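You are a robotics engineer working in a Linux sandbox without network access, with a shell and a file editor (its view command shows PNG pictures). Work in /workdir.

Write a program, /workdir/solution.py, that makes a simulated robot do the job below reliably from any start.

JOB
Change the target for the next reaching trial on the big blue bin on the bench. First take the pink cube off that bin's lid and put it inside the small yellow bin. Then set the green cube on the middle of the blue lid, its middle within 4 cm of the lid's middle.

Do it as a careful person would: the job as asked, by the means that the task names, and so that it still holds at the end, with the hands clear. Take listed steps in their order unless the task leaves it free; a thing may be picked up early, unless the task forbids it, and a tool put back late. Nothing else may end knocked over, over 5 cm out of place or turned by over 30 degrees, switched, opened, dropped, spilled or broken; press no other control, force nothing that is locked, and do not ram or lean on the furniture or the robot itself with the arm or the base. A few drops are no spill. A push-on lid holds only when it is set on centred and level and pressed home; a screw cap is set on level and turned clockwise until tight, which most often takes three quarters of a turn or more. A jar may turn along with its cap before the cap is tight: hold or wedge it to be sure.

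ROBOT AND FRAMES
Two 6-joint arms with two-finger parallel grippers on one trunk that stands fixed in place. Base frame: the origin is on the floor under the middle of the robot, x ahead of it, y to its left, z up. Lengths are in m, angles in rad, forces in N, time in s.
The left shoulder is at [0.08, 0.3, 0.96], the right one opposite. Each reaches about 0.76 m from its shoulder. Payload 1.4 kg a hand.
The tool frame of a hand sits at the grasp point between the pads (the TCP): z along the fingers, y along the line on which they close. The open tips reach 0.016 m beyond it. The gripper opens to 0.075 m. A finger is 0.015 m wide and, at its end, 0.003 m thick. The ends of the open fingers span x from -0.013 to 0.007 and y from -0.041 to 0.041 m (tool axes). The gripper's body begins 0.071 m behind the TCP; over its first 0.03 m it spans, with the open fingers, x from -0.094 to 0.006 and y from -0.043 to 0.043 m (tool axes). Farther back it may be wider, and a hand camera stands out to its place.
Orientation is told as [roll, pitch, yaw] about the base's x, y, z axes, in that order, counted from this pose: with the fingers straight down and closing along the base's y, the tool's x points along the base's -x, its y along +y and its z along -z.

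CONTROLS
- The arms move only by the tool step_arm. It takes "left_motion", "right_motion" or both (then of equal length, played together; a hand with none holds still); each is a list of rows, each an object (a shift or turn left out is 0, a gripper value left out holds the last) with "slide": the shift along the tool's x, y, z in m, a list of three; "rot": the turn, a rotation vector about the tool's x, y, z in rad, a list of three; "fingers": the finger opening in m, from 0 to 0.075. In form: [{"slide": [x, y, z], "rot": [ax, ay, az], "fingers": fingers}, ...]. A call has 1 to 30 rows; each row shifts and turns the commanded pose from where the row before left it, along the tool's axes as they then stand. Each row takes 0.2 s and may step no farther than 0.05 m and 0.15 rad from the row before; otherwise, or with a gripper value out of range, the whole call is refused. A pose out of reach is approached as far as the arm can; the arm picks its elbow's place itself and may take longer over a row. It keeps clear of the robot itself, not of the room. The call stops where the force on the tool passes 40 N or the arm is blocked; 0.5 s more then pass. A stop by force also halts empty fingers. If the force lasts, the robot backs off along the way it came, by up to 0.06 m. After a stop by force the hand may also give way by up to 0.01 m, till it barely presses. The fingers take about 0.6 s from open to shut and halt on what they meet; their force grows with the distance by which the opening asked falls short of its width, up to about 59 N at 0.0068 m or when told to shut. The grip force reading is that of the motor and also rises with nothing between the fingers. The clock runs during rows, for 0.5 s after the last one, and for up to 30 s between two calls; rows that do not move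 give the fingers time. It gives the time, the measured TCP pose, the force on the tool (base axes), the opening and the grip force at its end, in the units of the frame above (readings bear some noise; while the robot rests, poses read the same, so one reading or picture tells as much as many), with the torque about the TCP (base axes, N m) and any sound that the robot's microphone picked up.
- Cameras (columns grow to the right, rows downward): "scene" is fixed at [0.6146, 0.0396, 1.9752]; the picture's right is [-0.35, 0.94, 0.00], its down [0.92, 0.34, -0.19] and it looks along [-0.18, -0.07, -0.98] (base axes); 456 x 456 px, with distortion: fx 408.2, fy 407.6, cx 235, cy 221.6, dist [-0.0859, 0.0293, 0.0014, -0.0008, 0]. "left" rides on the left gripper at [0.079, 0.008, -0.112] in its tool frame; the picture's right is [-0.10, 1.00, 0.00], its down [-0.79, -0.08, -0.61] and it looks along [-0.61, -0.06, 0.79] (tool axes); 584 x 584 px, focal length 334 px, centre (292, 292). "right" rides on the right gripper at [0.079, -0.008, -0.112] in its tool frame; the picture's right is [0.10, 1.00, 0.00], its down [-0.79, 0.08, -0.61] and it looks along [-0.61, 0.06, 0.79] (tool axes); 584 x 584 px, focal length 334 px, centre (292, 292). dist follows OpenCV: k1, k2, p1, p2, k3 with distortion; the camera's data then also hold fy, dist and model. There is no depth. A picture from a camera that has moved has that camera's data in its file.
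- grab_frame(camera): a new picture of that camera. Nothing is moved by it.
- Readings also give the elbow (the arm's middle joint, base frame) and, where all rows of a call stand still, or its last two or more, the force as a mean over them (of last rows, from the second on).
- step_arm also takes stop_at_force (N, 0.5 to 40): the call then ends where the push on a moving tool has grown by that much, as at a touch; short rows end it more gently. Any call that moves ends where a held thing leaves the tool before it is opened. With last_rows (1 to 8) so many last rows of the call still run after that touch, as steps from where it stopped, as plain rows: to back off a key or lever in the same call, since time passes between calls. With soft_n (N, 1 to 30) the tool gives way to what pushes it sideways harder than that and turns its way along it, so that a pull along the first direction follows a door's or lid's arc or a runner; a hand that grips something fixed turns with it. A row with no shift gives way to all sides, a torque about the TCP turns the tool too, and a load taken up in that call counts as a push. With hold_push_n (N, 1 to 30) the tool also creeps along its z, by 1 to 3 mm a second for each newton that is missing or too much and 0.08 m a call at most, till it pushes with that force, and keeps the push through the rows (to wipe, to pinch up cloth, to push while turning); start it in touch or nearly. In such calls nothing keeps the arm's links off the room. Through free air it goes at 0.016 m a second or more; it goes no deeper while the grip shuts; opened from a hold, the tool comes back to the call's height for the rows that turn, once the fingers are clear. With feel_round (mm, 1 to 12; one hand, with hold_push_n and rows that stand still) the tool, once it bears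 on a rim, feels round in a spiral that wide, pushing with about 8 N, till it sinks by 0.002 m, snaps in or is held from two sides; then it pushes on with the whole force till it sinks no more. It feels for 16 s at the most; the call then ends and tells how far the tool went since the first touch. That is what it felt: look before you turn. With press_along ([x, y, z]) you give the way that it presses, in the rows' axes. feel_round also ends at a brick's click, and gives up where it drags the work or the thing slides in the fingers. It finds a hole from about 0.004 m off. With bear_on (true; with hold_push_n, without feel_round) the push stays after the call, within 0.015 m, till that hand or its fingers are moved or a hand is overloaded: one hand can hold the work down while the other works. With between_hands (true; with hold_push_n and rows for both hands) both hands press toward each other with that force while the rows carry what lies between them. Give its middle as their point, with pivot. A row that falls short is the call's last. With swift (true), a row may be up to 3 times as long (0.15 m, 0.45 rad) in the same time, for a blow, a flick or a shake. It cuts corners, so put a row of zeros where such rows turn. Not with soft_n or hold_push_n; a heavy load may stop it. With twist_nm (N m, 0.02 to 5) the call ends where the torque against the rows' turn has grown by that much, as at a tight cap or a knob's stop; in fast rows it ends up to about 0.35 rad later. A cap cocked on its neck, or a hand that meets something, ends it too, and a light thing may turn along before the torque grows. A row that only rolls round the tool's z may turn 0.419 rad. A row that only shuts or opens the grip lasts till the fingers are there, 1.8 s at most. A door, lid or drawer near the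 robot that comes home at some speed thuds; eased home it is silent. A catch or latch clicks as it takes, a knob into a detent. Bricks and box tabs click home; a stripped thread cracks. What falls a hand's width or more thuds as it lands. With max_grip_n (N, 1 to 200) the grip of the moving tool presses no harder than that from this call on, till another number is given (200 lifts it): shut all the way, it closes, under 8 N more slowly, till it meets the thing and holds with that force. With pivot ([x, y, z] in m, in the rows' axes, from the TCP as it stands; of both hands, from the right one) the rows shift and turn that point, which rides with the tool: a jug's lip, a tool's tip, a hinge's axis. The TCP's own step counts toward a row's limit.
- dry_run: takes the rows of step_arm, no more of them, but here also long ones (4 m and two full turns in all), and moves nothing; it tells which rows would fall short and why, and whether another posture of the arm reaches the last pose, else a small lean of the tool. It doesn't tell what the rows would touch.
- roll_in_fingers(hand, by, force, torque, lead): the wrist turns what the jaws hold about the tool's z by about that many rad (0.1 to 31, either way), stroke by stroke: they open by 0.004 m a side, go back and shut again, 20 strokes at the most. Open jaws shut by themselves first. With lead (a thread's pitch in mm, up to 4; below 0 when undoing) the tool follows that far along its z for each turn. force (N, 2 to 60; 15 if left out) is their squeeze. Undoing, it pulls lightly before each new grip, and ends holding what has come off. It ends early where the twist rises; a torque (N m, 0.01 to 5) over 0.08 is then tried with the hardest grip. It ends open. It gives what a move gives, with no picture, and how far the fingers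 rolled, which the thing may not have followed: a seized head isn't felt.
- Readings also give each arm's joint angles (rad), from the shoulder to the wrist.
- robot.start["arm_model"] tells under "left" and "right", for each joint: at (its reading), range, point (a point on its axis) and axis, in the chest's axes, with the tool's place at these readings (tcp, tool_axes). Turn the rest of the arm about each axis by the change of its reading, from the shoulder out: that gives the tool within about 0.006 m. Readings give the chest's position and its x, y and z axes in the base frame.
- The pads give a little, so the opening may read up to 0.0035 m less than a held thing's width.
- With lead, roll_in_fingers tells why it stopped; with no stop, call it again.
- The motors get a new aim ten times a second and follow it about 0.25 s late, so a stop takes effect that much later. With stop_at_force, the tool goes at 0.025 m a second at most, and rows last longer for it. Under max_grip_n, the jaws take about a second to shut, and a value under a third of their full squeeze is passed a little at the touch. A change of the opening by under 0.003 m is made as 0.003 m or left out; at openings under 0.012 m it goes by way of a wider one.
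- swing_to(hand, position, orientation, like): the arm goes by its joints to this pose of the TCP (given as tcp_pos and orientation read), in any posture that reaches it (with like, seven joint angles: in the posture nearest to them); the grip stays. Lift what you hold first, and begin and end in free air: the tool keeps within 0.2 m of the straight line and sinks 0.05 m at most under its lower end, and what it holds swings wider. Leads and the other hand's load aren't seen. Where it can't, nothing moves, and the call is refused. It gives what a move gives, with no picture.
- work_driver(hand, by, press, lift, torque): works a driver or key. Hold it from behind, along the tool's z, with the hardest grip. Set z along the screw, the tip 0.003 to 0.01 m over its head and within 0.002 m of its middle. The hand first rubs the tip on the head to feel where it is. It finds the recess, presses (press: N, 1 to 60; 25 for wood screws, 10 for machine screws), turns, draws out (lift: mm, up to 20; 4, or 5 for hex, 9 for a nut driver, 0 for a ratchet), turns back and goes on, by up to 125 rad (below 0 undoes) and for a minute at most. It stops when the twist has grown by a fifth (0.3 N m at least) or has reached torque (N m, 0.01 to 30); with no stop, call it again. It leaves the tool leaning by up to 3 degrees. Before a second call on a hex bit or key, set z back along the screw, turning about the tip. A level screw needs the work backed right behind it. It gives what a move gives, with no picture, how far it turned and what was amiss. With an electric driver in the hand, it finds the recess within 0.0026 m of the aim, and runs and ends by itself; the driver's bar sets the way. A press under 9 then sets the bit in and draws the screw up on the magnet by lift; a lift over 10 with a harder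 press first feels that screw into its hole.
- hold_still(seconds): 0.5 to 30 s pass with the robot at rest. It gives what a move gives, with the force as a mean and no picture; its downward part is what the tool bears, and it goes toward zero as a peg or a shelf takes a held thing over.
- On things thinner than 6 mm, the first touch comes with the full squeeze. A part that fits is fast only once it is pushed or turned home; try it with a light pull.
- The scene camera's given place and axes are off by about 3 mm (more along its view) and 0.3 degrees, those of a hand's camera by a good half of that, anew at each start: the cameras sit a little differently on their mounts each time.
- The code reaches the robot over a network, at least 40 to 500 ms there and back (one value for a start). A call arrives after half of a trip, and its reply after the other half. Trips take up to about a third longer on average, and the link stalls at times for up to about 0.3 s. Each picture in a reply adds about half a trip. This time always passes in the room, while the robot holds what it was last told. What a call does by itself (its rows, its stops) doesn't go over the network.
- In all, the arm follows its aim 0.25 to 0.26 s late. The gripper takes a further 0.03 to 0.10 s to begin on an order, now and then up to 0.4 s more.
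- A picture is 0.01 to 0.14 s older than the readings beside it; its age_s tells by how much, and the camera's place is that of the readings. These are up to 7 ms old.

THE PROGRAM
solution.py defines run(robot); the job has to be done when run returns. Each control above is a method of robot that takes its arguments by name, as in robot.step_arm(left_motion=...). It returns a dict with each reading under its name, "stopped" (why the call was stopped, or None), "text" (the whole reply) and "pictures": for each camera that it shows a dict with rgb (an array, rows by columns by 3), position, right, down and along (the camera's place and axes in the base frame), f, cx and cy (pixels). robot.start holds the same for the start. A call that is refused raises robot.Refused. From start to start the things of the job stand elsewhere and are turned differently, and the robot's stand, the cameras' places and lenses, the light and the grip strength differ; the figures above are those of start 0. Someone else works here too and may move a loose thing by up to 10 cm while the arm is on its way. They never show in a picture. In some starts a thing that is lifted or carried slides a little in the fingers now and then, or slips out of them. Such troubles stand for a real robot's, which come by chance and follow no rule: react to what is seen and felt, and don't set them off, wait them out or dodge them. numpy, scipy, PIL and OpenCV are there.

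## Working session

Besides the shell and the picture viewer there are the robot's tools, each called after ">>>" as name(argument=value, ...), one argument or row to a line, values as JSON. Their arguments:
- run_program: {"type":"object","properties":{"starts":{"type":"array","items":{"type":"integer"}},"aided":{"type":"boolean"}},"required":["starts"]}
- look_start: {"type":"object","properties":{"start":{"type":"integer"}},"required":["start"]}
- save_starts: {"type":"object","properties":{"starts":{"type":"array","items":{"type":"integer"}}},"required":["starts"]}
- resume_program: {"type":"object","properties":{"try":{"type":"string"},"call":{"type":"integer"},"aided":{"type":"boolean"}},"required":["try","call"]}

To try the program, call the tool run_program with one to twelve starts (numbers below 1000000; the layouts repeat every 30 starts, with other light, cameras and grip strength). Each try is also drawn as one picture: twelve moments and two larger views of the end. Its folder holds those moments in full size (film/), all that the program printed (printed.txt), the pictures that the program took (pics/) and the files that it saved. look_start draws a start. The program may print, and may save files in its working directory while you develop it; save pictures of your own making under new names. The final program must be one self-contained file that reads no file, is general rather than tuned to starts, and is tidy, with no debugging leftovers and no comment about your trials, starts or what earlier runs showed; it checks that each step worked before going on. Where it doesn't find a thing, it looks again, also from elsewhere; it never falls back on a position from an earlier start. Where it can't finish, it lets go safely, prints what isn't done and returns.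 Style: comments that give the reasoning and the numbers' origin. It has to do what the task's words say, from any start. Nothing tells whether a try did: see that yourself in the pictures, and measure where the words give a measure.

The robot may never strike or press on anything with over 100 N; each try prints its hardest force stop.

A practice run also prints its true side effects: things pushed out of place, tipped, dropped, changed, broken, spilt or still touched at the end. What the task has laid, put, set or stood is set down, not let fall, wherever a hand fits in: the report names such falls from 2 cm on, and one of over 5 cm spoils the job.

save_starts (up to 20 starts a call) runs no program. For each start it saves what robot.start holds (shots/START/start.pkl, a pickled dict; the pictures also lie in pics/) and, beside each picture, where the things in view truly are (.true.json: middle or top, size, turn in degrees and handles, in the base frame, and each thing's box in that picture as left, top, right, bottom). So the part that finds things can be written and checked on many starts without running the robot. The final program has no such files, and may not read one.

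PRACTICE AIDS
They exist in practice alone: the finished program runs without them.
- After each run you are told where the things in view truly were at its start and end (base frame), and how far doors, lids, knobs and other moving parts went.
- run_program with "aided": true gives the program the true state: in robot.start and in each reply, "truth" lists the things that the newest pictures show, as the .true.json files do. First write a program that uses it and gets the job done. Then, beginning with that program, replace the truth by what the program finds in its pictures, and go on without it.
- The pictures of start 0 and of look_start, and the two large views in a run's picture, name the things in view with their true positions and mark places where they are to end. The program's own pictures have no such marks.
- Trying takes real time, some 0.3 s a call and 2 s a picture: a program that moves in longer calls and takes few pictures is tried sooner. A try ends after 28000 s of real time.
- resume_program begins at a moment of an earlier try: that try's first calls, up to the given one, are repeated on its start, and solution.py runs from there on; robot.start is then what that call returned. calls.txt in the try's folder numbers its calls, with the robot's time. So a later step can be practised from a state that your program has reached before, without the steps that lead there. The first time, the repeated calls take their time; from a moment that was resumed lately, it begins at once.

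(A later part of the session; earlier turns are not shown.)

```bash
cd /workdir && cat src/d_job.py src/z_dev.py build.sh show.py lib.py
```

```text
# ---------------------------------------------------------------- the job

GRIP_FORCE = 12.0    # N: ample for a cube of a few grams, and gentle on it
MIDDLE_WITHIN = 0.027  # the 4 cm asked for, less what the scene camera may be off by

# For the left arm (mirrored for the right): out of the scene camera's way, and places higher
# than the lid from which to look over the lid and down at the bench.
PARK = np.array([0.27, 0.45, 1.12, np.radians(30), STEEP])
LOOKOUTS = np.array([[0.36, 0.22, 1.14, np.radians(-25), np.radians(58)],
                     [0.36, 0.05, 1.14, np.radians(-25), np.radians(56)],
                     [0.29, 0.30, 1.08, np.radians(0), np.radians(72)],
                     [0.44, 0.30, 1.10, np.radians(0), np.radians(66)],
                     [0.30, 0.36, 1.08, np.radians(25), np.radians(70)]])


class Job:
    def __init__(self, robot):
        self.robot, self.world = robot, World()
        self.arms = [Arm(robot, side, self.world) for side in ("left", "right")]
        self.left_to_do = ["pink", "green"]
        self.scene = None

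    # ---- finding things

    def park(self, but=None):
        for arm in self.arms:
            goal = PARK * [1, arm.sign, 1, arm.sign, 1]
            if arm is not but and stride(arm.where() - goal) > 0.03:
                arm.travel(goal)

    def read_scene(self, picture):
        """Find both bins in the fixed camera's picture; tell whether it showed them."""
        self.scene = View(picture)
        lid = find_lid(self.scene)
        self.world.lid = lid or self.world.lid
        box = find_box(self.scene, self.world.lid) if self.world.lid else None
        if box is not None:
            # From above, the two ends look much alike. The hand's camera tells them apart later.
            self.world.box = Thing(box.pos, wrap(box.yaw, np.pi))
        return lid is not None and box is not None

    def survey(self):
        self.park()
        for _ in range(3):
            if self.read_scene(self.robot.grab_frame(camera="scene")["pictures"]["scene"]):
                break
        if self.world.lid is None and not any(self.sight_lid_afresh(*seen) for seen in self.look_around()):
            raise Setback("The blue bin is not to be seen.")
        if self.world.box is None and not any(self.sight_box(*seen) for seen in self.look_around()):
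            raise Setback("The yellow bin is not to be seen.")

    def look_around(self):
        for arm in self.arms:
            self.park(but=arm)
            for lookout in LOOKOUTS:
                pose = lookout * [1, arm.sign, 1, arm.sign, 1]
                if np.isfinite(arm.strain(pose[None], arm.opening)[0]):
                    arm.travel(pose)
                    yield arm, arm.look()

    def look_into_box(self, arm):
        """From above the yellow bin, where a held cube doesn't hide the bin's front end."""
        box = self.world.box
        back, swing, dip = grid([0.03, 0.05, 0.08], np.radians([0, -12, 12]), np.radians([60, 55, 50]))
        poses = np.c_[box.to_base(np.outer(back, [-1, 0, 0]) + 1.03 * UP), wrap(box.yaw, np.pi) + swing, dip]
        cost = arm.strain(poses, arm.opening) + back / 0.04 + np.abs(swing) / 0.2 + (STEEP - dip) / 0.1
        cost += shortfall(arm.room(poses, arm.opening, gap=TRAVEL_GAP), 1.2, 0.1)
        if np.isfinite(cost.min()):
            arm.travel(poses[np.argmin(cost)])
            yield arm, arm.look()

    def spot(self, colour):
        """Look for a cube in the scene picture: on the lid, then near where it last was."""
        view, world = self.scene, self.world
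        places = [(view.cover([world.lid.to_base(lid_ring(0.035, LID_Z + CUBE / 2))]), LID_Z)]
        last = world.cubes.get(colour)
        if last is not None:
            # A cube that has fallen rolls a hand's width or two.
            around = block([-0.25, -0.25, 0], [0.25, 0.25, 0]) + np.r_[last.pos[:2], BENCH_Z]
            near = view.cover([around]) > view.hidden
            if colour == "green":  # a pale green cube of the yellow bin's own would be mistaken for it
                near &= view.cover([world.box.to_base(part) for part in YELLOW_BIN], 3) == 0
            places.append((near, BENCH_Z))
        for region, z in places:
            middle = spot_cube(view, colour, region, z + CUBE / 2)
            if middle is not None:
                middle[2] = world.floor_under(middle) + CUBE / 2
                return Thing(middle, last.yaw if last else world.lid.yaw)
        return None

    def locate(self, colour):
        last, cube = self.world.cubes.get(colour), self.spot(colour)
        if cube is not None:
            self.world.cubes[colour] = cube
            return
        # The walls or the blue bin may hide the yellow bin's floor from the scene camera.
        first = self.look_into_box(self.arms[0]) if last is not None and self.in_box(last.pos) else []
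        if not any(self.sight_cube(*seen, colour, 1.0) for seen in itertools.chain(first, self.look_around())):
            raise Setback(f"The {colour} cube is not to be seen.")

    def sight_lid_afresh(self, arm, view):
        return False

    def sight_lid(self, arm, view, cube=None):
        """Learn the hand's error from the blue bin's outline, and from a cube if one is given."""
        view.hidden = dilate(view.hidden, 2)
        lid = Target(self.world.lid, BLUE_BIN, lid_outline(view, self.world.lid), (0.005, 0.005, 1e-4, 0.005))
        targets = [lid] + ([cube] if cube else [])
        twist, shift = fit_hand_view(view, arm.where()[:3], targets)
        fits = cube.share > 0.7 and (lid.share > 0.6 or len(lid.outline) < 30) if cube else lid.share > 0.7
        fits = fits and arm.plausible(twist, shift)
        if fits:
            arm.learn(twist, shift)
        return fits

    def sight_cube(self, arm, view, colour, within):
        """Measure a cube that lies within so much of where it is expected; tell whether it did."""
        world = self.world
        last = world.cubes.get(colour)
        expected = last.pos if last else world.lid.pos + LID_Z * UP
        for mask, middle in sorted(cube_patches(view, colour), key=lambda p: np.linalg.norm(p[1] - expected)):
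            rest = np.r_[middle[:2], world.floor_under(middle) + CUBE / 2]
            # Size tells distance only roughly: to a tenth or so.
            if (np.linalg.norm(rest - expected) > within or colour == "green" and self.in_box(rest)
                    or abs(middle[2] - rest[2]) > 0.015 + 0.12 * np.linalg.norm(middle - view.pos)):
                continue
            outline = view.outline(mask)
            view.hidden |= dilate(mask, 5)
            yaws = (last.yaw if last else 0.0) + np.radians([0, 15, -15, 30, -30, 45])
            yaw = min(yaws, key=lambda yaw: np.abs(outline_error(
                outline, [Thing(middle, yaw).to_base(CUBE_POINTS)], view.pos, view.axes)).sum())
            cube = Target(Thing(rest, yaw), [CUBE_POINTS], outline, (0.05, 0.05, 0.001, 0.3))
            if self.sight_lid(arm, view, cube):
                world.cubes[colour] = cube.thing
                return True
        return False

    def sight_box(self, arm, view, search=True):
        """Measure the yellow bin and what lies in it, where it is expected or else anywhere."""
        world = self.world
        view.hidden = dilate(view.hidden, 2)
        for mask in blobs(yellow_mask(view) > view.hidden, 3000)[:2]:
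            outline = box_outline(view, mask)
            guesses = [(world.box, (0.01, 0.01, 1e-4, 0.05))] if world.box else []
            if search:
                # The near end may be out of the picture, so the bin may lie nearer than its pixels.
                middle = np.median(view.on_level(pixels_of(mask)[::20], BOX_LIP_Z), axis=0) * [1, 1, 0]
                guesses += [(Thing(middle - short * view.axes[:, 2] * [1, 1, 0], arm.where()[3] + by), (0.04, 0.04, 1e-4, 0.2))
                            for by in (0, 0.5, -0.5, np.pi, np.pi / 2, -np.pi / 2) for short in (0.05, 0)]
            for guess, spread in guesses:
                box = Target(guess, YELLOW_BIN, outline, spread)
                twist, shift = fit_hand_view(view, arm.where()[:3], [box])
                if box.share > 0.82 and len(outline) > 80 and arm.plausible(twist, shift):
                    view.correct(arm.where()[:3], twist, shift)
                    arm.learn(twist, shift)
                    world.box = box.thing
                    world.contents = np.vstack([world.contents, box_contents(view, box.thing)])
                    return True
        return False

    # ---- where the cubes go: rows of x, y, z of the surface, and a cost

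    def in_box(self, point):
        return self.world.floor_under(point) == BOX_FLOOR_Z

    def is_home(self, colour):
        middle = self.world.cubes[colour].pos
        if colour == "pink":
            return self.in_box(middle)
        return middle[2] > LID_Z and np.linalg.norm((middle - self.world.lid.pos)[:2]) < MIDDLE_WITHIN

    def free(self, colour, points, costs):
        """Those spots that leave a cube's width and a finger's to other cubes."""
        others = [cube.pos for name, cube in self.world.cubes.items() if name != colour]
        others = np.vstack([self.world.box.to_base(self.world.contents), *others, np.zeros(3)])
        gap = cKDTree(others).query(points + CUBE / 2 * UP)[0]
        return np.c_[points, costs + shortfall(gap, 0.05, 0.008)]

    def home_spots(self, colour):
        if colour == "pink":
            x, y = grid(np.arange(-0.06, 0.08, 0.012), [-0.012, 0, 0.012])
            floor = np.c_[x, y, np.full(len(x), BOX_FLOOR_Z)]
            return self.free(colour, self.world.box.to_base(floor), ((x - 0.04) / 0.06)**2 + (y / 0.02)**2)
        # The middle, or a little short of it where the arm is at full stretch.
        short = np.array([0, 0.006, 0.012])
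        return self.free(colour, self.world.lid.pos + np.outer(short, [-1, 0, 0]) + LID_Z * UP, (short / 0.008)**2)

    def spots_near(self, colour, middle):
        x, y = grid(*[[-0.02, 0, 0.02]] * 2)
        points = middle + np.c_[x, y, np.full(9, -CUBE / 2)]
        return self.free(colour, points, (x**2 + y**2) / 0.02**2)

    def choose(self, colour):
        """The arm, its grip, and the spot and heading for a relay (None where none is needed)."""
        cube, lid = self.world.cubes[colour], self.world.lid
        homes = {arm: plan_place(arm, Load(colour, GRIP_OFFSET, None), self.home_spots(colour)) for arm in self.arms}
        taker = min(self.arms, key=lambda arm: homes[arm].cost)
        if np.isinf(homes[taker].cost):
            raise Setback(f"No arm reaches the {colour} cube's place.")
        giver, = [arm for arm in self.arms if arm is not taker]
        dip = min(homes[taker].pose[4], STEEP)
        direct = plan_grip(taker, colour, cube, dip)
        grip = plan_grip(giver, colour, cube, STEEP) if direct.cost > 3 else Plan()
        if grip.cost + 1 < direct.cost:
            # The other arm first brings the cube to the near corner of the lid, which both reach.
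            x, y = grid([-0.12, -0.10, -0.08], taker.sign * np.arange(0.07, 0.23, 0.03))
            spots = self.free(colour, lid.pos + np.c_[x, y, np.full(len(x), LID_Z)], np.zeros(len(x)))
            cost, spot, heading = plan_relay(colour, giver, grip.pose[4], taker, dip, spots)
            if cost + 1 < direct.cost:
                return giver, grip, (spot, heading)
        if np.isinf(direct.cost):
            raise Setback(f"No arm reaches the {colour} cube.")
        return taker, direct, None

    # ---- picking up and setting down

    def pick(self, arm, colour, plan):
        world, dip = self.world, plan.pose[4]
        spotted = world.cubes[colour].pos
        for attempt in range(4):
            if abs(arm.opening - plan.opening) > 0.004:
                arm.set_fingers(plan.opening)
            arm.travel(plan.standoff)
            if not self.sight_cube(arm, arm.look(), colour, 0.15):
                raise Setback(f"The hand doesn't see the {colour} cube where it was.")
            miss = (world.cubes[colour].pos - spotted) * [1, 1, 0]
            if attempt == 0 and np.linalg.norm(miss) < 0.025:
                # The scene camera knows the cube's place on the lid better: the miss is the hand's.
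                arm.learn(np.zeros(3), -0.8 * miss)
                world.cubes[colour].pos -= 0.8 * miss
            plan = plan_grip(arm, colour, world.cubes[colour], dip)
            if np.isinf(plan.cost):
                raise Setback(f"The {arm.side} arm can't reach the {colour} cube.")
            if stride(arm.where() - plan.standoff) < 0.03 and abs(arm.opening - plan.opening) < 0.004:
                break
        else:
            raise Setback(f"The {colour} cube doesn't stay where it is seen.")
        self.close_in(arm, colour, plan)
        middle = world.cubes[colour].pos
        offset = arm.true_axes().T @ (middle - arm.where()[:3]) * [1, 0, 1]
        arm.set_fingers(0.0, max_grip_n=GRIP_FORCE)
        if not holds_cube(arm.opening):
            self.let_go(arm, plan)
            raise Setback(f"The fingers missed the {colour} cube.")
        arm.load = Load(colour, offset, arm.where()[4])
        arm.follow([plan.standoff], step=0.01)

    def close_in(self, arm, colour, plan):
        """Bring the open fingers round the cube, looking again halfway and there."""
        def pose(share):
            moved = np.r_[self.world.cubes[colour].pos - plan.cube, 0, 0]
            return plan.pose + moved + share * (plan.standoff - plan.pose)

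        def look_again():
            if arm.sees(arm.where(), self.world.cubes[colour].pos) and not self.sight_cube(arm, arm.look(), colour, 0.02):
                arm.follow([pose(1)], step=0.01)
                raise Setback(f"The {colour} cube is no longer between the fingers.")
        arm.follow([pose(0.035 / np.linalg.norm((plan.standoff - plan.pose)[:3]))], step=0.008)
        look_again()
        arm.settle(pose(0))
        look_again()
        if stride(arm.where() - pose(0)) > 0.005:
            arm.settle(pose(0))

    def let_go(self, arm, plan):
        arm.load = None
        arm.set_fingers(plan.opening)
        arm.follow([plan.standoff], step=0.01)

    def measure_box(self, arm):
        self.world.contents = np.zeros((0, 3))
        if not any(self.sight_box(*seen) for seen in itertools.chain(self.look_into_box(arm), self.look_around())):
            raise Setback("The hands don't see the yellow bin.")

    def place(self, arm, spots, heading=None):
        """Set the held cube down on one of the spots that the function `spots` gives."""
        load, measured = arm.load, False
        boxed = self.in_box(spots()[0, :3])
        for _ in range(5):
            if boxed and not measured:
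                self.measure_box(arm)
            plan = plan_place(arm, load, spots(), heading)
            if np.isinf(plan.cost):
                raise Setback(f"The {arm.side} arm can't set the {load.colour} cube down there.")
            if measured and stride(arm.where() - plan.standoff) < 0.04:
                break
            arm.travel(plan.standoff)
            heading = plan.pose[3]
            measured = self.sight_box(arm, arm.look(), search=False) if boxed else self.sight_lid(arm, arm.look())
            if not measured and not boxed:
                self.read_scene(self.robot.grab_frame(camera="scene")["pictures"]["scene"])
        else:
            raise Setback(f"The place for the {load.colour} cube doesn't stay where it is seen.")
        way = plan.standoff - plan.pose
        arm.follow([plan.standoff] * boxed + [plan.pose + way * 0.025 / np.linalg.norm(way[:3])], step=0.01)
        arm.settle(plan.pose)
        self.world.cubes[load.colour] = Thing(plan.cube, plan.pose[3])
        self.let_go(arm, plan)

    def carry(self, colour):
        arm, grip, relay = self.choose(colour)
        self.park(but=arm)
        self.pick(arm, colour, grip)
        if relay is None:
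            self.place(arm, lambda: self.home_spots(colour))
        else:
            self.place(arm, lambda: relay[0], relay[1])

    def put_back(self):
        """After a setback, whatever is still held goes back to where it was taken from."""
        for arm in self.arms:
            if arm.load:
                colour = arm.load.colour
                self.place(arm, lambda: self.spots_near(colour, self.world.cubes[colour].pos))

    def step(self):
        """Look, and make the next move that the job needs; tell whether it is done."""
        self.put_back()
        self.survey()
        self.left_to_do = ["pink", "green"]
        for colour in ("green", "pink"):
            cube = self.spot(colour)
            if cube is not None:
                self.world.cubes[colour] = cube
        for colour in ("pink", "green"):
            self.locate(colour)
            if not self.is_home(colour):
                self.carry(colour)
                return False
            self.left_to_do.remove(colour)
        self.park()
        return True


def run(robot):
    job = Job(robot)
    job.read_scene(robot.start["pictures"]["scene"])
    for _ in range(12):
        try:
            if job.step():
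                print("Done: the pink cube is in the yellow bin and the green one on the middle of the lid.")
                return
        except (Setback, robot.Refused) as why:
            print(why)
    print("Not done:", job.left_to_do)


# ======== development logging only
import pickle, traceback, time as _time
_run = run
def run(robot):
    np.set_printoptions(precision=1, suppress=True, linewidth=200)
    T = open('trace.txt', 'w'); LOG = []; st = {'t': 0, 'n': 0, 'truth': robot.start.get('truth')}
    def say(*a): print('%6.1f #%d' % (st['t'], st['n']), *a, file=T, flush=True)
    def q(p): return '[%.0f %.0f %.0f h%.0f d%.0f]' % (*(p[:3] * 1e3), *np.degrees(p[3:]))
    class Rb:
        Refused = robot.Refused; start = robot.start
        def __getattr__(s, name):
            def f(**k):
                r = getattr(robot, name)(**k); st['n'] += 1
                st['t'] = r.get('time', st['t'])
                if r.get('truth'): st['truth'] = r['truth']
                if name == 'grab_frame':
                    c = k['camera']; LOG.append(dict(cam=c, pic=r['pictures'][c], truth=r.get('truth'), reading=st.get('last'), t=st['t'], n=st['n']))
                    say('PIC', len(LOG) - 1, c)
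                else:
                    st['last'] = {a: b for a, b in r.items() if a not in ('truth', 'pictures')}
                    extra = [l for l in r['text'].split('\n') if not l.startswith(('time', 'left_', 'right_', 'chest', 'truth', 'stops so')) and 'allow a turn' not in l]
                    if r['stopped'] or extra: say('  !!', r['stopped'], str(extra)[:300])
                return r
            return f
    def hook(cls, name, after):
        old = getattr(cls, name)
        def f(self, *a, **k):
            try: r = old(self, *a, **k)
            except Setback as e:
                say(name, 'SETBACK', e); raise
            after(self, r, *a, **k); return r
        setattr(cls, name, f)
    def tr(colour):
        t = st['truth']
        if not t: return ''
        w = J[0].world.cubes.get(colour)
        c = [x for x in t if x['name'] == 'cube']
        if not c or w is None: return ''
        c = min(c, key=lambda x: np.linalg.norm(np.array(x['centre']) - w.pos))
        return 'vs truth %s yaw %.0f' % ((w.pos - c['centre']) * 1e3, np.degrees(wrap(w.yaw - np.radians(c['yaw']), np.pi / 2)))
    def fol(a, r, corners, **k):
        g = corners[-1]; e = a.where() - g; L = st['last']
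        say(a.side, 'go', *[q(c) for c in corners], 'err', e[:3] * 1e3, np.degrees(e[3:]), 'F', np.array(L[a.side + '_force']), 'op %.1f' % (a.opening * 1e3), 'sl %.0f' % (a.slack(g) * 1e3))
    hook(Arm, 'play', lambda a, r, c, st_, tr_: fol(a, r, c))
    hook(Arm, 'follow', lambda *a, **k: None)
    hook(Arm, 'travel', lambda *a, **k: None)
    hook(Arm, 'set_fingers', lambda a, r, o, **k: say(a.side, 'fingers', o, '-> %.1f' % (a.opening * 1e3), st['last'][a.side + '_finger_force']))
    def lk(a, r):
        LOG[-1].update(twist=a.twist, shift=a.shift, load=a.load and vars(a.load), world=pickle.dumps({k: (vars(v) if isinstance(v, Thing) else {c: vars(x) for c, x in v.items()} if isinstance(v, dict) else v) for k, v in vars(a.world).items()}))
    hook(Arm, 'look', lk)
    hook(Arm, 'learn', lambda a, r, t, s: say('   learn', np.degrees(t), s * 1e3, '=>', np.degrees(a.twist), a.shift * 1e3))
    _fit = fit_hand_view
    def fit(view, tcp, targets):
        r = _fit(view, tcp, targets); say('   fit', *['%.2f/%d' % (t.share, len(t.outline)) for t in targets], np.degrees(r[0]), r[1] * 1e3); return r
    globals()['fit_hand_view'] = fit
    hook(Job, 'sight_cube', lambda j, r, a, v, c, w: say('   cube', c, r, *((j.world.cubes[c].pos * 1e3, '%.0f' % np.degrees(j.world.cubes[c].yaw), 'in tool', a.true_axes().T @ (j.world.cubes[c].pos - a.where()[:3]) * 1e3, tr(c)) if r else ())))
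    hook(Job, 'sight_box', lambda j, r, a, v, search=True: say('   box', r, *((j.world.box.pos * 1e3, '%.0f' % np.degrees(j.world.box.yaw), len(j.world.contents)) if r else ())))
    hook(Job, 'read_scene', lambda j, r, p: say('scene', r, *[(np.round(t.pos[:2] * 1e3).tolist(), round(np.degrees(t.yaw))) for t in (j.world.lid, j.world.box) if t]))
    hook(Job, 'locate', lambda j, r, c: say('located', c, j.world.cubes[c].pos * 1e3, tr(c)))
    hook(Job, 'choose', lambda j, r, c: say('CHOOSE', c, r[0].side, 'cost %.1f' % r[1].cost, q(r[1].pose), 'relay', None if r[2] is None else (r[2][0][0] * 1e3, round(np.degrees(r[2][1])))))
    hook(Job, 'pick', lambda j, r, a, c, p: say('PICKED', c, a.load.offset * 1e3))
    hook(Job, 'place', lambda j, r, *a: say('PLACED'))
    J = []
    _init = Job.__init__
    def init(j, r): _init(j, r); J.append(j)
    Job.__init__ = init
    try: _run(Rb())
    except Exception:
        traceback.print_exc(file=T); print(traceback.format_exc()[-600:])
    say('END cpu %.0f' % _time.process_time())
    pickle.dump(LOG, open('log.pkl', 'wb'))
#!/bin/bash
cd /workdir
cat src/a_geom.py src/b_see.py src/c_move.py src/d_job.py > solution.py
[ "$1" = dev ] && cat src/z_dev.py >> solution.py
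python -c "import ast;ast.parse(open('/workdir/solution.py').read())"; wc -l solution.py
from lib import *
L=pickle.load(open(f'runs/{sys.argv[1]}/log.pkl','rb'));ims=[]
for i in map(int,sys.argv[2:]):
    e=L[i];im=cv2.resize(e['pic']['rgb'],(440,440),interpolation=cv2.INTER_AREA)
    if e['cam']!='scene': im=im[::-1,::-1].copy()
    cv2.putText(im,'%d %s'%(i,e['cam']),(5,15),0,.5,(255,255,255),1);ims.append(im)
mont(ims,min(4,len(ims)))
import pickle,json,glob,time,sys
exec(open('/workdir/src/a_geom.py').read()+open('/workdir/src/b_see.py').read()+open('/workdir/src/c_move.py').read()+open('/workdir/src/d_job.py').read())
from PIL import Image
def load(s,c='scene'):
    d=pickle.load(open(f'/workdir/shots/{s}/start.pkl','rb'));t=json.load(open(f'/workdir/shots/{s}/pics/000_{c}.true.json'))['things']
    return d,t
def truth(t):
    cu=[x for x in t if x['name']=='cube'];pn=[x for x in t if x['name']=='rover bin lid panel'][0]['top'];b=[x for x in t if x['name']=='cube bin'][0]
    return Thing(np.array([pn[0],pn[1]-.008,0]),0),Thing(np.r_[b['centre'][:2],0],np.radians(b['yaw']-90)),[Thing(np.array(c['centre'])-[0,0,.0005],np.radians(c['yaw'])) for c in cu]
def mont(ims,n,f='/tmp/a.png'):
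    ims=[np.clip(i,0,255).astype(np.uint8) for i in ims]
    while len(ims)%n: ims.append(np.zeros_like(ims[0]))
    Image.fromarray(np.vstack([np.hstack(ims[i:i+n]) for i in range(0,len(ims),n)])).save(f)
def draw(im,mask,col):
    cv2.drawContours(im,cv2.findContours(mask,cv2.RETR_EXTERNAL,cv2.CHAIN_APPROX_NONE)[0],-1,col,1)
np.set_printoptions(precision=1,suppress=True,linewidth=200)
def pose(r,side):
    return np.array(r[side+'_tcp_pos']),Rotation.from_euler('xyz',r[side+'_orientation']).as_matrix()@np.diag([-1.,1,-1])
```

```bash
cd /workdir && cut -c1-220 runs/009_start2/trace.txt | grep -v "fit \|learn" | head -90
```

```text
   0.0 #0 scene True ([557.0, -254.0], -180) ([479.0, 255.0], 24)
   4.8 #1 left go [306 302 1034 h0 d78] [297 339 1055 h8 d71] [270 450 1120 h30 d60] err [ 0.5 -0.8 -0.4] [-0.1 -0.2] F [ 0.  -2.  -3.5] op 75.1 sl 17
   8.6 #2 right go [239 -462 1035 h-0 d78] [247 -459 1056 h-8 d71] [270 -450 1120 h-30 d60] err [-0.4 -0.6 -4.3] [0.3 0.7] F [-1.  -1.  -1.7] op 75.1 sl 17
   8.6 #3 PIC 0 scene
   8.6 #3 scene True ([557.0, -254.0], -180) ([479.0, 255.0], 24)
   8.6 #3 located pink [ 497.7  -81.2 1053.5] vs truth [-2.3 -1.2 -0.5] yaw 0
   8.6 #3 CHOOSE pink right cost 0.6 [495 -81 1061 h0 d56] relay (array([ 436.6,  -33.5, 1038. ,    0. ]), 35)
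  14.0 #4 right fingers 0.066 -> 66.1 0.0
  19.8 #5 right go [412 -174 1120 h-7 d53] [460 -81 1122 h0 d50] err [-1.7 -2.5  3.1] [-0.1 -0.4] F [-4.3 -3.8 -4.7] op 66.1 sl 14
  19.8 #6 PIC 1 right
  19.8 #6    cube pink True [ 493.7  -74.7 1053.7] -178 in tool [ 5.1 10.7 65.3] vs truth [-6.3  5.3 -0.3] yaw 2
  22.1 #7 right go [468 -80 1086 h0 d54] err [-1.4 -1.2  0.3] [-0.   0.1] F [2.4 1.9 3.1] op 66.1 sl 22
  22.1 #8 PIC 2 right
  22.1 #8    cube pink True [ 496.6  -80.2 1053.6] -179 in tool [-5.3  1.2 43.9] vs truth [-3.4 -0.2 -0.4] yaw 1
  24.7 #9 right go [490 -80 1059 h0 d54] err [-1.8  0.6  7.3] [-0.2 -0.6] F [-1.   0.3  2. ] op 66.1 sl 29
  26.1 #10 right go [490 -80 1059 h0 d54] err [-0.8  0.9 -5.8] [-0.   0.4] F [0.6 1.1 1. ] op 66.1 sl 29
  27.6 #11 right go [490 -80 1059 h0 d54] err [0.4 0.5 3.8] [ 0.  -0.4] F [0.4 1.1 0.4] op 66.1 sl 29
  27.6 #12 PIC 3 right
  27.6 #12    cube pink True [ 500.8  -81.3 1053.3] -179 in tool [-1.4 -1.3 15.1] vs truth [ 0.8 -1.3 -0.7] yaw 1
  29.4 #13 right go [494 -81 1059 h0 d54] err [-1.2  0.3  1.5] [ 0.2 -0.1] F [-2.3 -1.9 -0.9] op 66.1 sl 29
  33.0 #14 right fingers 0.0 -> 30.6 13.2
  35.4 #15 right go [446 -80 1113 h0 d54] err [ 0.5  0.8 -6.7] [0.3 0.9] F [ 0.3 -0.2 -2.3] op 30.6 sl 16
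  35.4 #15 PICKED pink [-2. -0. 10.]
  38.4 #16 right go [402 -58 1121 h35 d54] err [ 0.1 -0.9 -4.1] [-0.4  0.7] F [6.5 4.6 6.1] op 30.6 sl 34
  38.4 #17 PIC 4 right
  40.6 #18 right go [420 -45 1082 h35 d54] err [-3.8 -1.8  5.9] [-0.1 -0.6] F [ 0.1 -0.8  1.4] op 30.6 sl 49
  42.6 #19 right go [430 -38 1060 h35 d54] err [-1.9  0.1  0.7] [ 0.  -0.1] F [-0.3  0.8  1.2] op 30.6 sl 57
  44.0 #20 right fingers 0.048 -> 47.5 0.0
  46.4 #21 right go [402 -58 1121 h35 d54] err [ 0.4  2.4 -6.5] [0.1 0.7] F [ 0.1 -0.1 -2.2] op 47.5 sl 31
  46.4 #21 PLACED
  52.9 #22 right go [303 -351 1119 h-14 d59] [270 -450 1120 h-30 d60] err [-1.  -0.9 -1.3] [ 0.1 -0.1] F [-0.6  1.9 -2.9] op 47.5 sl 12
  52.9 #23 PIC 5 scene
  52.9 #23 scene True ([557.0, -254.0], 0) ([479.0, 255.0], 24)
  52.9 #23 located pink [ 431.4  -36.6 1053.5] vs truth [-3.6 -2.6 -0.5] yaw 0
  52.9 #23 CHOOSE pink left cost 0.5 [430 -34 1061 h-55 d54] relay None
  57.2 #24 left fingers 0.066 -> 66.1 0.0
  65.1 #26 left go [370 115 1116 h-34 d55] [404 3 1115 h-55 d54] err [1.1 2.8 2. ] [ 0.5 -0.3] F [-4.5  3.6 -4.6] op 66.1 sl 15
  65.1 #27 PIC 6 left
  65.1 #27    cube pink True [ 439.4  -50.4 1053.7] 31 in tool [-23.1  -1.8  84.7] vs truth [  4.4 -16.4  -0.3] yaw -4
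  68.0 #28 left go [409 2 1117 h-59 d50] [412 -4 1120 h-60 d48] err [ 0.5  0.6 -6.6] [0.8 1.2] F [-0.7  1.  -2.6] op 66.1 sl 22
  68.0 #29 PIC 7 left
  68.0 #29    cube pink True [ 426.3  -24.2 1054. ] 30 in tool [15.5  0.  57. ] vs truth [-8.7  9.8  0. ] yaw -5
  71.0 #30 left go [402 11 1113 h-56 d53] [399 15 1115 h-55 d54] err [0.6 0.4 3.2] [-0.4 -0.9] F [-0.8  0.9 -0.2] op 66.1 sl 13
  71.0 #31 PIC 8 left
  71.0 #31    cube pink True [ 427.   -27.7 1053.7] 32 in tool [-1.9 -1.2 82.3] vs truth [-8.   6.3 -0.3] yaw -3
  73.6 #32 left go [415 -11 1092 h-55 d51] err [-1.5  2.   2.5] [-0.2  0. ] F [ 0.9 -0.1  1.8] op 66.1 sl 22
  73.6 #33 PIC 9 left
  73.6 #33    cube pink True [ 425.9  -28.8 1053.7] 33 in tool [ 7.7 -1.3 46.2] vs truth [-9.1  5.2 -0.3] yaw -2
  76.2 #34 left go [424 -26 1061 h-55 d54] err [ 1.8 -0.7  1.6] [ 0.  -0.4] F [-1.1  0.5 -1.1] op 66.1 sl 19
  80.1 #35 left fingers 0.0 -> 30.6 14.7
  82.5 #36 left go [405 3 1122 h-55 d48] err [ 0.1 -2.2 -7.2] [0.3 0.9] F [ 1.9 -2.6  0.4] op 30.6 sl 23
  82.5 #36 PICKED pink [ 4.3 -0.   8.3]
  88.9 #37 left go [384 19 1140 h-55 d49] [395 76 1140 h-35 d52] [452 243 1030 h24 d60] err [-1.4 -2.4  4.2] [-0.5 -0.3] F [-1.1 -1.   0.1] op 30.1 sl 44
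  88.9 #38 PIC 10 left
  88.9 #38    box True [479.  270.9  -0. ] 23 7
  93.7 #39 left go [532 293 939 h25 d56] err [-2.3 -1.2  5.4] [-0.3  0. ] F [-1.4 -0.3  0.4] op 30.1 sl 89
  93.7 #40 PIC 11 left
  93.7 #40    box True [476.8 271.5  -0. ] 23 7
  98.9 #41 left go [530 294 939 h25 d56] [540 299 814 h25 d56] err [ 2.5 -1.1  7.1] [ 0.3 -0.4] F [ 0.2 -0.2  0.4] op 30.1 sl 121
 100.9 #42 left go [542 300 789 h25 d56] err [11.6 -0.5 21. ] [-0.2 -2.9] F [-1.6 -0.5  7. ] op 30.1 sl 121
 102.5 #43 left go [554 297 850 h25 d53] err [-13.4   2.4 -37.1] [-0.4  4.3] F [-0.9  0.2 -2.4] op 30.1 sl 118
 102.5 #43 follow SETBACK The left arm didn't get where it was sent. 
 102.5 #43 place SETBACK The left arm didn't get where it was sent. 
 112.4 #45 left go [469 300 1117 h25 d57] [437 236 1117 h9 d56] [390 1 1117 h-40 d52] err [ 0.1 -1.9  8.7] [ 1.1 -0.7] F [-3.8  2.7 -2.9] op 30.1 sl 20
 112.4 #46 PIC 12 left
 114.7 #47 left go [413 -18 1082 h-40 d54] err [-1.5 -2.8 10.5] [ 0.4 -0.8] F [-3.5  3.6 -3. ] op 30.1 sl 25
 116.8 #48 left go [425 -28 1063 h-40 d54] err [ 1.6 -3.3 24.4] [ 0.1 -3.7] F [-2.1  0.8  6. ] op 30.2 sl 27
 118.4 #49 left go [414 -25 1124 h-39 d50] err [  2.1   0.7 -28.9] [-0.3  4.1] F [-2.4  2.8 -3.4] op 30.2 sl 9
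 118.4 #49 follow SETBACK The left arm didn't get where it was sent. 
 118.4 #49 place SETBACK The left arm didn't get where it was sent. 
 120.5 #50 left go [400 -3 1124 h-45 d52] err [ 2.1 -3.6 -2. ] [0.3 0.2] F [ 1.7 -2.4  1.6] op 30.2 sl 16
 120.5 #51 PIC 13 left
 122.8 #52 left go [414 -16 1082 h-45 d54] err [-1.9 -0.7 11. ] [-0.  -1.7] F [ 0.  -0.4  2.1] op 30.2 sl 22
 125.2 #53   !! stopped in row 7 (left hand): the held thing left the tool; the commanded pose is now the measured one ['stopped in row 7 (left hand): the held thing left the tool; the commanded pose is now the measured 
 125.2 #53 play SETBACK The pink cube slipped out of the fingers.
 125.2 #53 follow SETBACK The pink cube slipped out of the fingers.
 125.2 #53 place SETBACK The pink cube slipped out of the fingers.
 134.3 #55 left go [427 -31 1145 h-45 d42] [388 89 1145 h-26 d43] [270 450 1120 h30 d60] err [-0.5  0.4  1.4] [-0.  -0.4] F [-1.1 -1.3 -3. ] op 0.0 sl 18
 134.3 #56 PIC 14 scene
 134.3 #56 scene True ([557.0, -254.0], -180) ([479.0, 255.0], 24)
 134.3 #56 located pink [ 415.4  -37.8 1053.5] vs truth [-3.6 -3.8 -0.5] yaw -17
 134.3 #56 CHOOSE pink left cost 6.2 [412 -38 1061 h0 d48] relay None
 139.9 #57 left fingers 0.066 -> 65.9 0.0
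 146.6 #58 left go [342 84 1116 h7 d46] [367 -38 1114 h0 d42] err [-2.2  1.7  2.4] [0. 0.] F [-2.   4.7 -3.9] op 65.9 sl 11
 146.6 #59 PIC 15 left
 146.6 #59    cube pink False
 146.6 #59 pick SETBACK The hand doesn't see the pink cube where it was.
 153.7 #60 left go [341 85 1118 h8 d47] [270 450 1120 h30 d60] err [-1.1  0.8  1.2] [ 0.2 -0.5] F [ 0.1 -2.1 -4.3] op 65.9 sl 18
 153.7 #61 PIC 16 scene
 153.7 #61 scene True ([557.0, -253.0], 0) ([479.0, 255.0], 24)
```

```bash
cd /workdir && cut -c1-220 runs/009_start25/trace.txt | grep -v "fit \|learn" | head -60
```

```text
   0.0 #0 scene True ([664.0, -252.0], 180) ([595.0, 259.0], 14)
   5.1 #1 left go [270 450 1120 h30 d60] err [ 0.5  0.8 -3.2] [0.3 0.4] F [ 0.3 -1.3 -3.9] op 74.9 sl 17
  10.5 #2 right go [293 -300 885 h1 d89] [284 -335 944 h-7 d82] [270 -450 1120 h-30 d60] err [ 1.   2.6 -1.7] [0.2 0.1] F [-0.6  0.7 -1.8] op 74.9 sl 17
  10.5 #3 PIC 0 scene
  10.5 #3 scene True ([664.0, -252.0], 0) ([595.0, 260.0], 14)
  10.5 #3 located pink [ 602.9  -80.  1053.5] vs truth [ 2.9 -0.  -0.5] yaw -0
  10.5 #3 CHOOSE pink right cost 6.4 [591 -80 1061 h0 d40] relay (array([ 544. ,  -61.8, 1038. ,    0. ]), -20)
  14.8 #4 right fingers 0.066 -> 66.1 0.1
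  21.2 #5 right go [385 -301 1120 h-18 d50] [556 -80 1122 h0 d34] err [-1.  -3.3  3.4] [-0.1 -0.4] F [1.4 0.1 1.3] op 66.1 sl 21
  21.2 #6 PIC 1 right
  21.2 #6    cube pink True [ 594.1  -75.5 1053.2] 3 in tool [24.  10.8 65. ] vs truth [-5.9  4.5 -0.8] yaw 3
  24.1 #7 right go [572 -82 1091 h5 d39] err [-2.1  1.1  4.1] [-0.1 -0.6] F [0.5 2.3 1.7] op 66.1 sl 20
  24.1 #8 PIC 2 right
  24.1 #8    cube pink True [ 603.9  -81.8 1053.5] 3 in tool [12.4 -3.9 53.4] vs truth [ 3.9 -1.8 -0.5] yaw 3
  27.4 #9 right go [592 -83 1061 h5 d42] err [-1.2 -0.2  0.4] [ 0.1 -0.1] F [-4.8 -2.6 -3. ] op 66.1 sl 16
  27.4 #10 PIC 3 right
  27.4 #10    cube pink True [ 604.7  -82.  1054. ] 4 in tool [-2.3 -0.5 16.3] vs truth [ 4.7 -2.  -0. ] yaw 4
  31.8 #11 right fingers 0.0 -> 30.8 14.9
  34.4 #12 right go [555 -83 1122 h5 d36] err [ 1.2  0.1 -7.3] [0.  0.8] F [5.6 2.5 3.6] op 30.8 sl 26
  34.4 #12 PICKED pink [-2.3 -0.  16.3]
  37.4 #13 right go [532 -62 1128 h-14 d30] [524 -54 1132 h-20 d28] err [-0.9 -1.3  2.6] [0.6 0.1] F [-4.8 -6.9 -5.1] op 30.8 sl 9
  37.4 #14 PIC 4 right
  40.0 #15 right go [527 -56 1087 h-20 d28] err [ 1.2  1.5 -6. ] [0.3 0.4] F [3.  2.5 1.1] op 30.8 sl 34
  41.9 #16 right go [529 -57 1062 h-20 d28] err [ 0.1  0.7 -1.2] [ 0.1 -0.3] F [4.3 4.7 2.4] op 30.8 sl 49
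  43.5 #17 right fingers 0.048 -> 47.9 0.1
  46.1 #18 right go [524 -54 1132 h-20 d28] err [ 0.3 -2.6  2.3] [ 0.1 -0.1] F [-4.6 -5.3 -5.1] op 47.9 sl 5
  46.1 #18 PLACED
  52.9 #19 right go [496 -72 1134 h-20 d28] [353 -293 1126 h-26 d47] [270 -450 1120 h-30 d60] err [ 0.9  0.8 -1. ] [-0.2 -0.2] F [-1.4  3.3 -4.5] op 47.9 sl 10
  52.9 #20 PIC 5 scene
  52.9 #20 scene True ([664.0, -252.0], 0) ([595.0, 260.0], 14)
  52.9 #20 located pink [ 545.2  -61.8 1053.5] vs truth [ 2.2 -0.8 -0.5] yaw 2
  52.9 #20 CHOOSE pink left cost 3.2 [539 -58 1057 h-30 d38] relay None
  57.5 #21 left fingers 0.066 -> 66.1 0.0
  66.2 #23 left go [518 -46 1123 h-30 d32] err [-1.3  3.8  0.7] [0.6 0. ] F [-4.6  4.  -4.1] op 66.1 sl 18
  66.2 #24 PIC 6 left
  66.2 #24    cube pink True [ 532.7  -54.2 1053.8] -46 in tool [40.8 -2.1 49.3] vs truth [-10.3   6.8  -0.2] yaw -24
  69.1 #25 left go [504 -28 1114 h-40 d38] err [ 2.3 -4.2 -9.7] [0.4 0.9] F [-0.8  0.3 -1.8] op 66.1 sl 18
  69.1 #26 PIC 7 left
  69.1 #26    cube pink True [ 545.2  -57.4 1053.8] -59 in tool [ 9.   4.9 66.7] vs truth [ 2.2  3.6 -0.2] yaw -37
  71.9 #27 left go [516 -16 1114 h-55 d36] err [-1.6 -0.8  2.4] [ 0.3 -0.2] F [ 0.  -0.3  0.6] op 66.1 sl 16
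  71.9 #28 PIC 8 left
  71.9 #28    cube pink True [ 547.7  -51.9 1053.7] -35 in tool [21.8  6.3 74.4] vs truth [ 4.7  9.1 -0.3] yaw -13
  75.1 #29 left go [515 -29 1121 h-35 d36] err [ 1.   1.4 -4.2] [-0.1  0.4] F [ 0.8 -0.5  1.2] op 66.1 sl 16
  75.1 #30 PIC 9 left
  75.1 #30    cube pink True [ 544.5  -59.3 1053.8] -61 in tool [27.3 -9.9 71.8] vs truth [ 1.5  1.7 -0.2] yaw -39
  75.1 #30 pick SETBACK The pink cube doesn't stay where it is seen.
  84.4 #32 left go [331 331 1120 h14 d54] [270 450 1120 h30 d60] err [-1.6 -0.8 -1.1] [ 0.3 -0. ] F [-0.4 -2.3 -2.5] op 66.1 sl 14
  84.4 #33 PIC 10 scene
  84.4 #33 scene True ([664.0, -252.0], 180) ([595.0, 260.0], 14)
  84.4 #33 located pink [ 545.2  -61.8 1053.5] vs truth [ 2.2 -0.8 -0.5] yaw -39
  84.4 #33 CHOOSE pink left cost 3.5 [542 -57 1060 h-55 d36] relay None
  96.0 #35 left go [516 -21 1113 h-55 d36] err [0.8 1.9 2.7] [ 0.7 -0.3] F [-4.8  3.2 -5.2] op 66.1 sl 14
  96.0 #36 PIC 11 left
  96.0 #36    cube pink True [ 547.5  -55.1 1053.6] -33 in tool [22.   2.7 74.4] vs truth [ 4.5  5.9 -0.4] yaw -11
  99.6 #37 left go [515 -27 1116 h-49 d36] [513 -37 1121 h-35 d36] err [ 2.3  1.3 -6.7] [-0.2  0.7] F [-1.7  2.  -2.3] op 66.1 sl 16
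  99.6 #38 PIC 12 left
  99.6 #38    cube pink True [ 544.   -64.3 1053.8] -61 in tool [25.  -6.9 69.1] vs truth [ 1.  -3.3 -0.2] yaw -39
 103.2 #39 left go [519 -26 1116 h-54 d35] [520 -22 1117 h-60 d34] err [-1.3  0.4  2.1] [ 0.2 -0.2] F [-10.9   4.2  -7.9] op 66.1 sl 12
 103.2 #40 PIC 13 left
 103.2 #40    cube pink True [ 547.3  -58.1 1053.6] -90 in tool [28.2  7.9 75.2] vs truth [ 4.3  2.9 -0.4] yaw 22
```

```bash
cd /workdir && python show.py 009_start2 9 10 11 12 13 14 15 16 && ls runs/009_start2 runs/009_start2/film | head -40
```

```text
runs/009_start2:
calls.txt
film
film.png
log.pkl
pics
printed.txt
solution.py
trace.txt

runs/009_start2/film:
00_0s.png
01_20s.png
02_38s.png
03_64s.png
04_82s.png
05_117s.png
06_134s.png
07_172s.png
08_199s.png
09_243s.png
10_271s.png
11_305s.png
```

View /tmp/a.png

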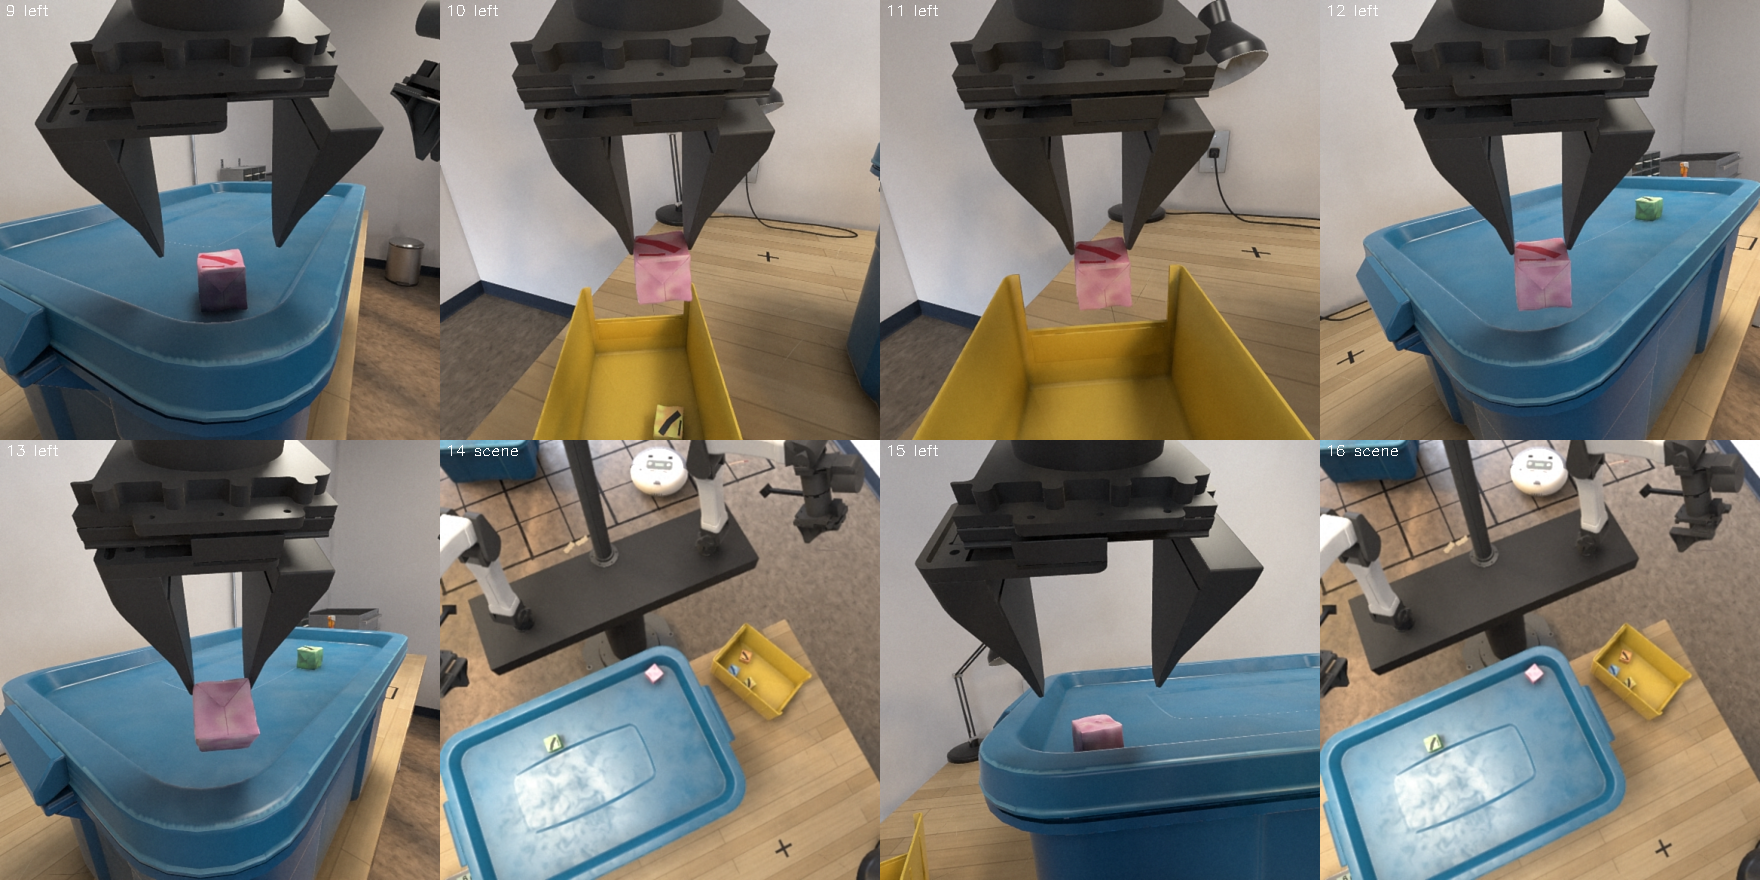

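```bash
cd /workdir && for s in 15 20; do echo == $s; cut -c1-200 runs/009_start$s/trace.txt | grep -B9 "close_in\|no longer" | grep -v "learn" | head -24; done; grep -h -o "out of reach[^']*" runs/*/trace.txt runs/*/calls.txt runs/*/printed.txt 2>/dev/null | sed 's/[0-9.]\+/N/g' | sort | uniq -c | head; head -c 600 runs/009_start2/calls.txt
```

```text
== 15
  68.0 #27 PIC 7 left
  68.0 #27    fit 0.63/161 1.00/118 [-0.2 -0.5 -0.8] [-0.3 -0.9 -2.7]
  68.0 #27    cube pink True [ 481.1   19.5 1053.9] 45 in tool [-0.1  4.4 73.4] vs truth [-5.9  8.5 -0.1] yaw -5
  70.8 #28 left go [466 34 1092 h-45 d49] err [ 0.   0.1 -0. ] [-0.3  0.4] F [-0.1 -0.2  0.3] op 66.0 sl 21
  70.8 #29 PIC 8 left
  70.8 #29    fit 0.55/188 1.00/146 [-0.3 -0.1 -1.1] [-1.1 -0.1 -3.1]
  70.8 #29    cube pink False
  73.1 #30 left go [454 47 1122 h-45 d46] err [ 1.1 -2.3 -4.7] [-0.2  0.9] F [ 1.6 -1.2  0.1] op 66.0 sl 23
  73.1 #30 pick SETBACK The pink cube is no longer between the fingers.
--
  89.3 #34    fit 0.66/171 1.00/109 [0.1 0.2 0.2] [ 0.1 -0.4  1.9]
  89.3 #34    cube pink True [ 483.2   12.9 1053.6] 44 in tool [-2.7 -5.  86.7] vs truth [-3.8  1.9 -0.4] yaw -6
  92.3 #35 left go [462 37 1088 h-45 d52] err [-2.3  3.1  6.4] [ 0.  -0.4] F [-1.6  2.  -0.1] op 66.0 sl 17
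  92.3 #36 PIC 11 left
  92.3 #36    fit 0.53/167 0.94/139 [-0.5 -0.4 -0.8] [ 0.  -0.8 -4.2]
  92.3 #36    cube pink False
  94.5 #37 left go [446 53 1115 h-45 d52] err [ 1.2 -2.4 -9.7] [0.3 1.3] F [ 1.3 -0.7 -3. ] op 66.0 sl 13
  94.5 #37 pick SETBACK The pink cube is no longer between the fingers.
== 20
  22.9 #8 PIC 2 right
  22.9 #8    fit 0.72/161 1.00/132 [ 1.6  0.2 -0.1] [0.1 0.8 2.2]
  22.9 #8    cube pink True [ 500.   -33.5 1054.1] -182 in tool [10.  -0.5 49.4] vs truth [-0.  -3.5  0.1] yaw -2
  26.1 #9 right go [493 -34 1059 h5 d48] err [-0.6  1.2 -1.5] [0.1 0.3] F [-5.9 -3.1 -3.2] op 66.1 sl 17
  26.1 #10 PIC 3 right
  26.1 #10    fit 0.94/69 0.49/169 [ 1.4  0.6 -0. ] [-0.   0.1 -1.3]
  26.1 #10    cube pink False
  29.3 #11 right go [458 -37 1119 h5 d42] err [ 2.4 -0.1 -5.8] [0.3 0.9] F [3.6 2.4 2. ] op 66.1 sl 18
  29.3 #11 pick SETBACK The pink cube is no longer between the fingers.
--
 100.1 #38    fit 0.91/145 1.00/111 [-0.8  1.   0. ] [-0.3  0.  -3.8]
 100.1 #38    cube pink True [ 442.7   11.  1053.7] 48 in tool [-13.9   5.5  79.3] vs truth [ 3.7 -4.  -0.3] yaw -2
 103.3 #39 left go [416 31 1086 h-45 d58] err [-2.9  1.3  2.4] [ 0.2 -0.1] F [-2.3  0.5 -0.5] op 66.1 sl 22
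 103.3 #40 PIC 11 left
 103.3 #40    fit 0.60/173 0.98/137 [-0.1 -0.3 -0.6] [-0.2 -0.2 -1.9]
 103.3 #40    cube pink False
 105.7 #41 left go [400 47 1113 h-45 d58] err [ 2.4 -1.7 -6.4] [0.2 0.7] F [-1.3 -0.2 -1.8] op 66.1 sl 15
 105.7 #41 pick SETBACK The pink cube is no longer between the fingers.
--
 124.9 #47 PIC 14 left
 124.9 #47    fit 0.70/182 0.97/131 [-0.  -0.3  0.1] [-0.1  0.3 -0.4]
 124.9 #47    cube pink True [ 432.4   14.  1053.8] 46 in tool [-3.1 -0.3 46.6] vs truth [-6.6 -1.  -0.2] yaw -4
 127.9 #48 left go [428 18 1060 h-40 d58] err [-1.   0.6  0.8] [-0.2 -0.4] F [-1.2 -0.1  0.1] op 66.1 sl 27
 127.9 #49 PIC 15 left
      2 out of reach, approached as far as the arm can: row N (row N: the arm can
1 4.8 s step_arm
2 8.6 s step_arm
3 8.7 s grab_frame
4 14.0 s step_arm
5 19.8 s step_arm
6 19.9 s grab_frame
7 22.1 s step_arm
8 22.2 s grab_frame
9 24.7 s step_arm
10 26.1 s step_arm
11 27.6 s step_arm
12 27.7 s grab_frame
13 29.4 s step_arm
14 33.0 s step_arm
15 35.4 s step_arm
16 38.4 s step_arm
17 38.5 s grab_frame
18 40.6 s step_arm
19 42.6 s step_arm
20 44.0 s step_arm
21 46.4 s step_arm
22 52.9 s step_arm
23 53.0 s grab_frame
24 57.2 s step_arm
25 64.1 s step_arm
26 65.1 s step_arm
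27 65.2 s grab_frame
28 68.0 s step_arm
29 68.2 s grab_frame
30 71.0 s step_arm
31 71.1 s grab_frame
32 73
```

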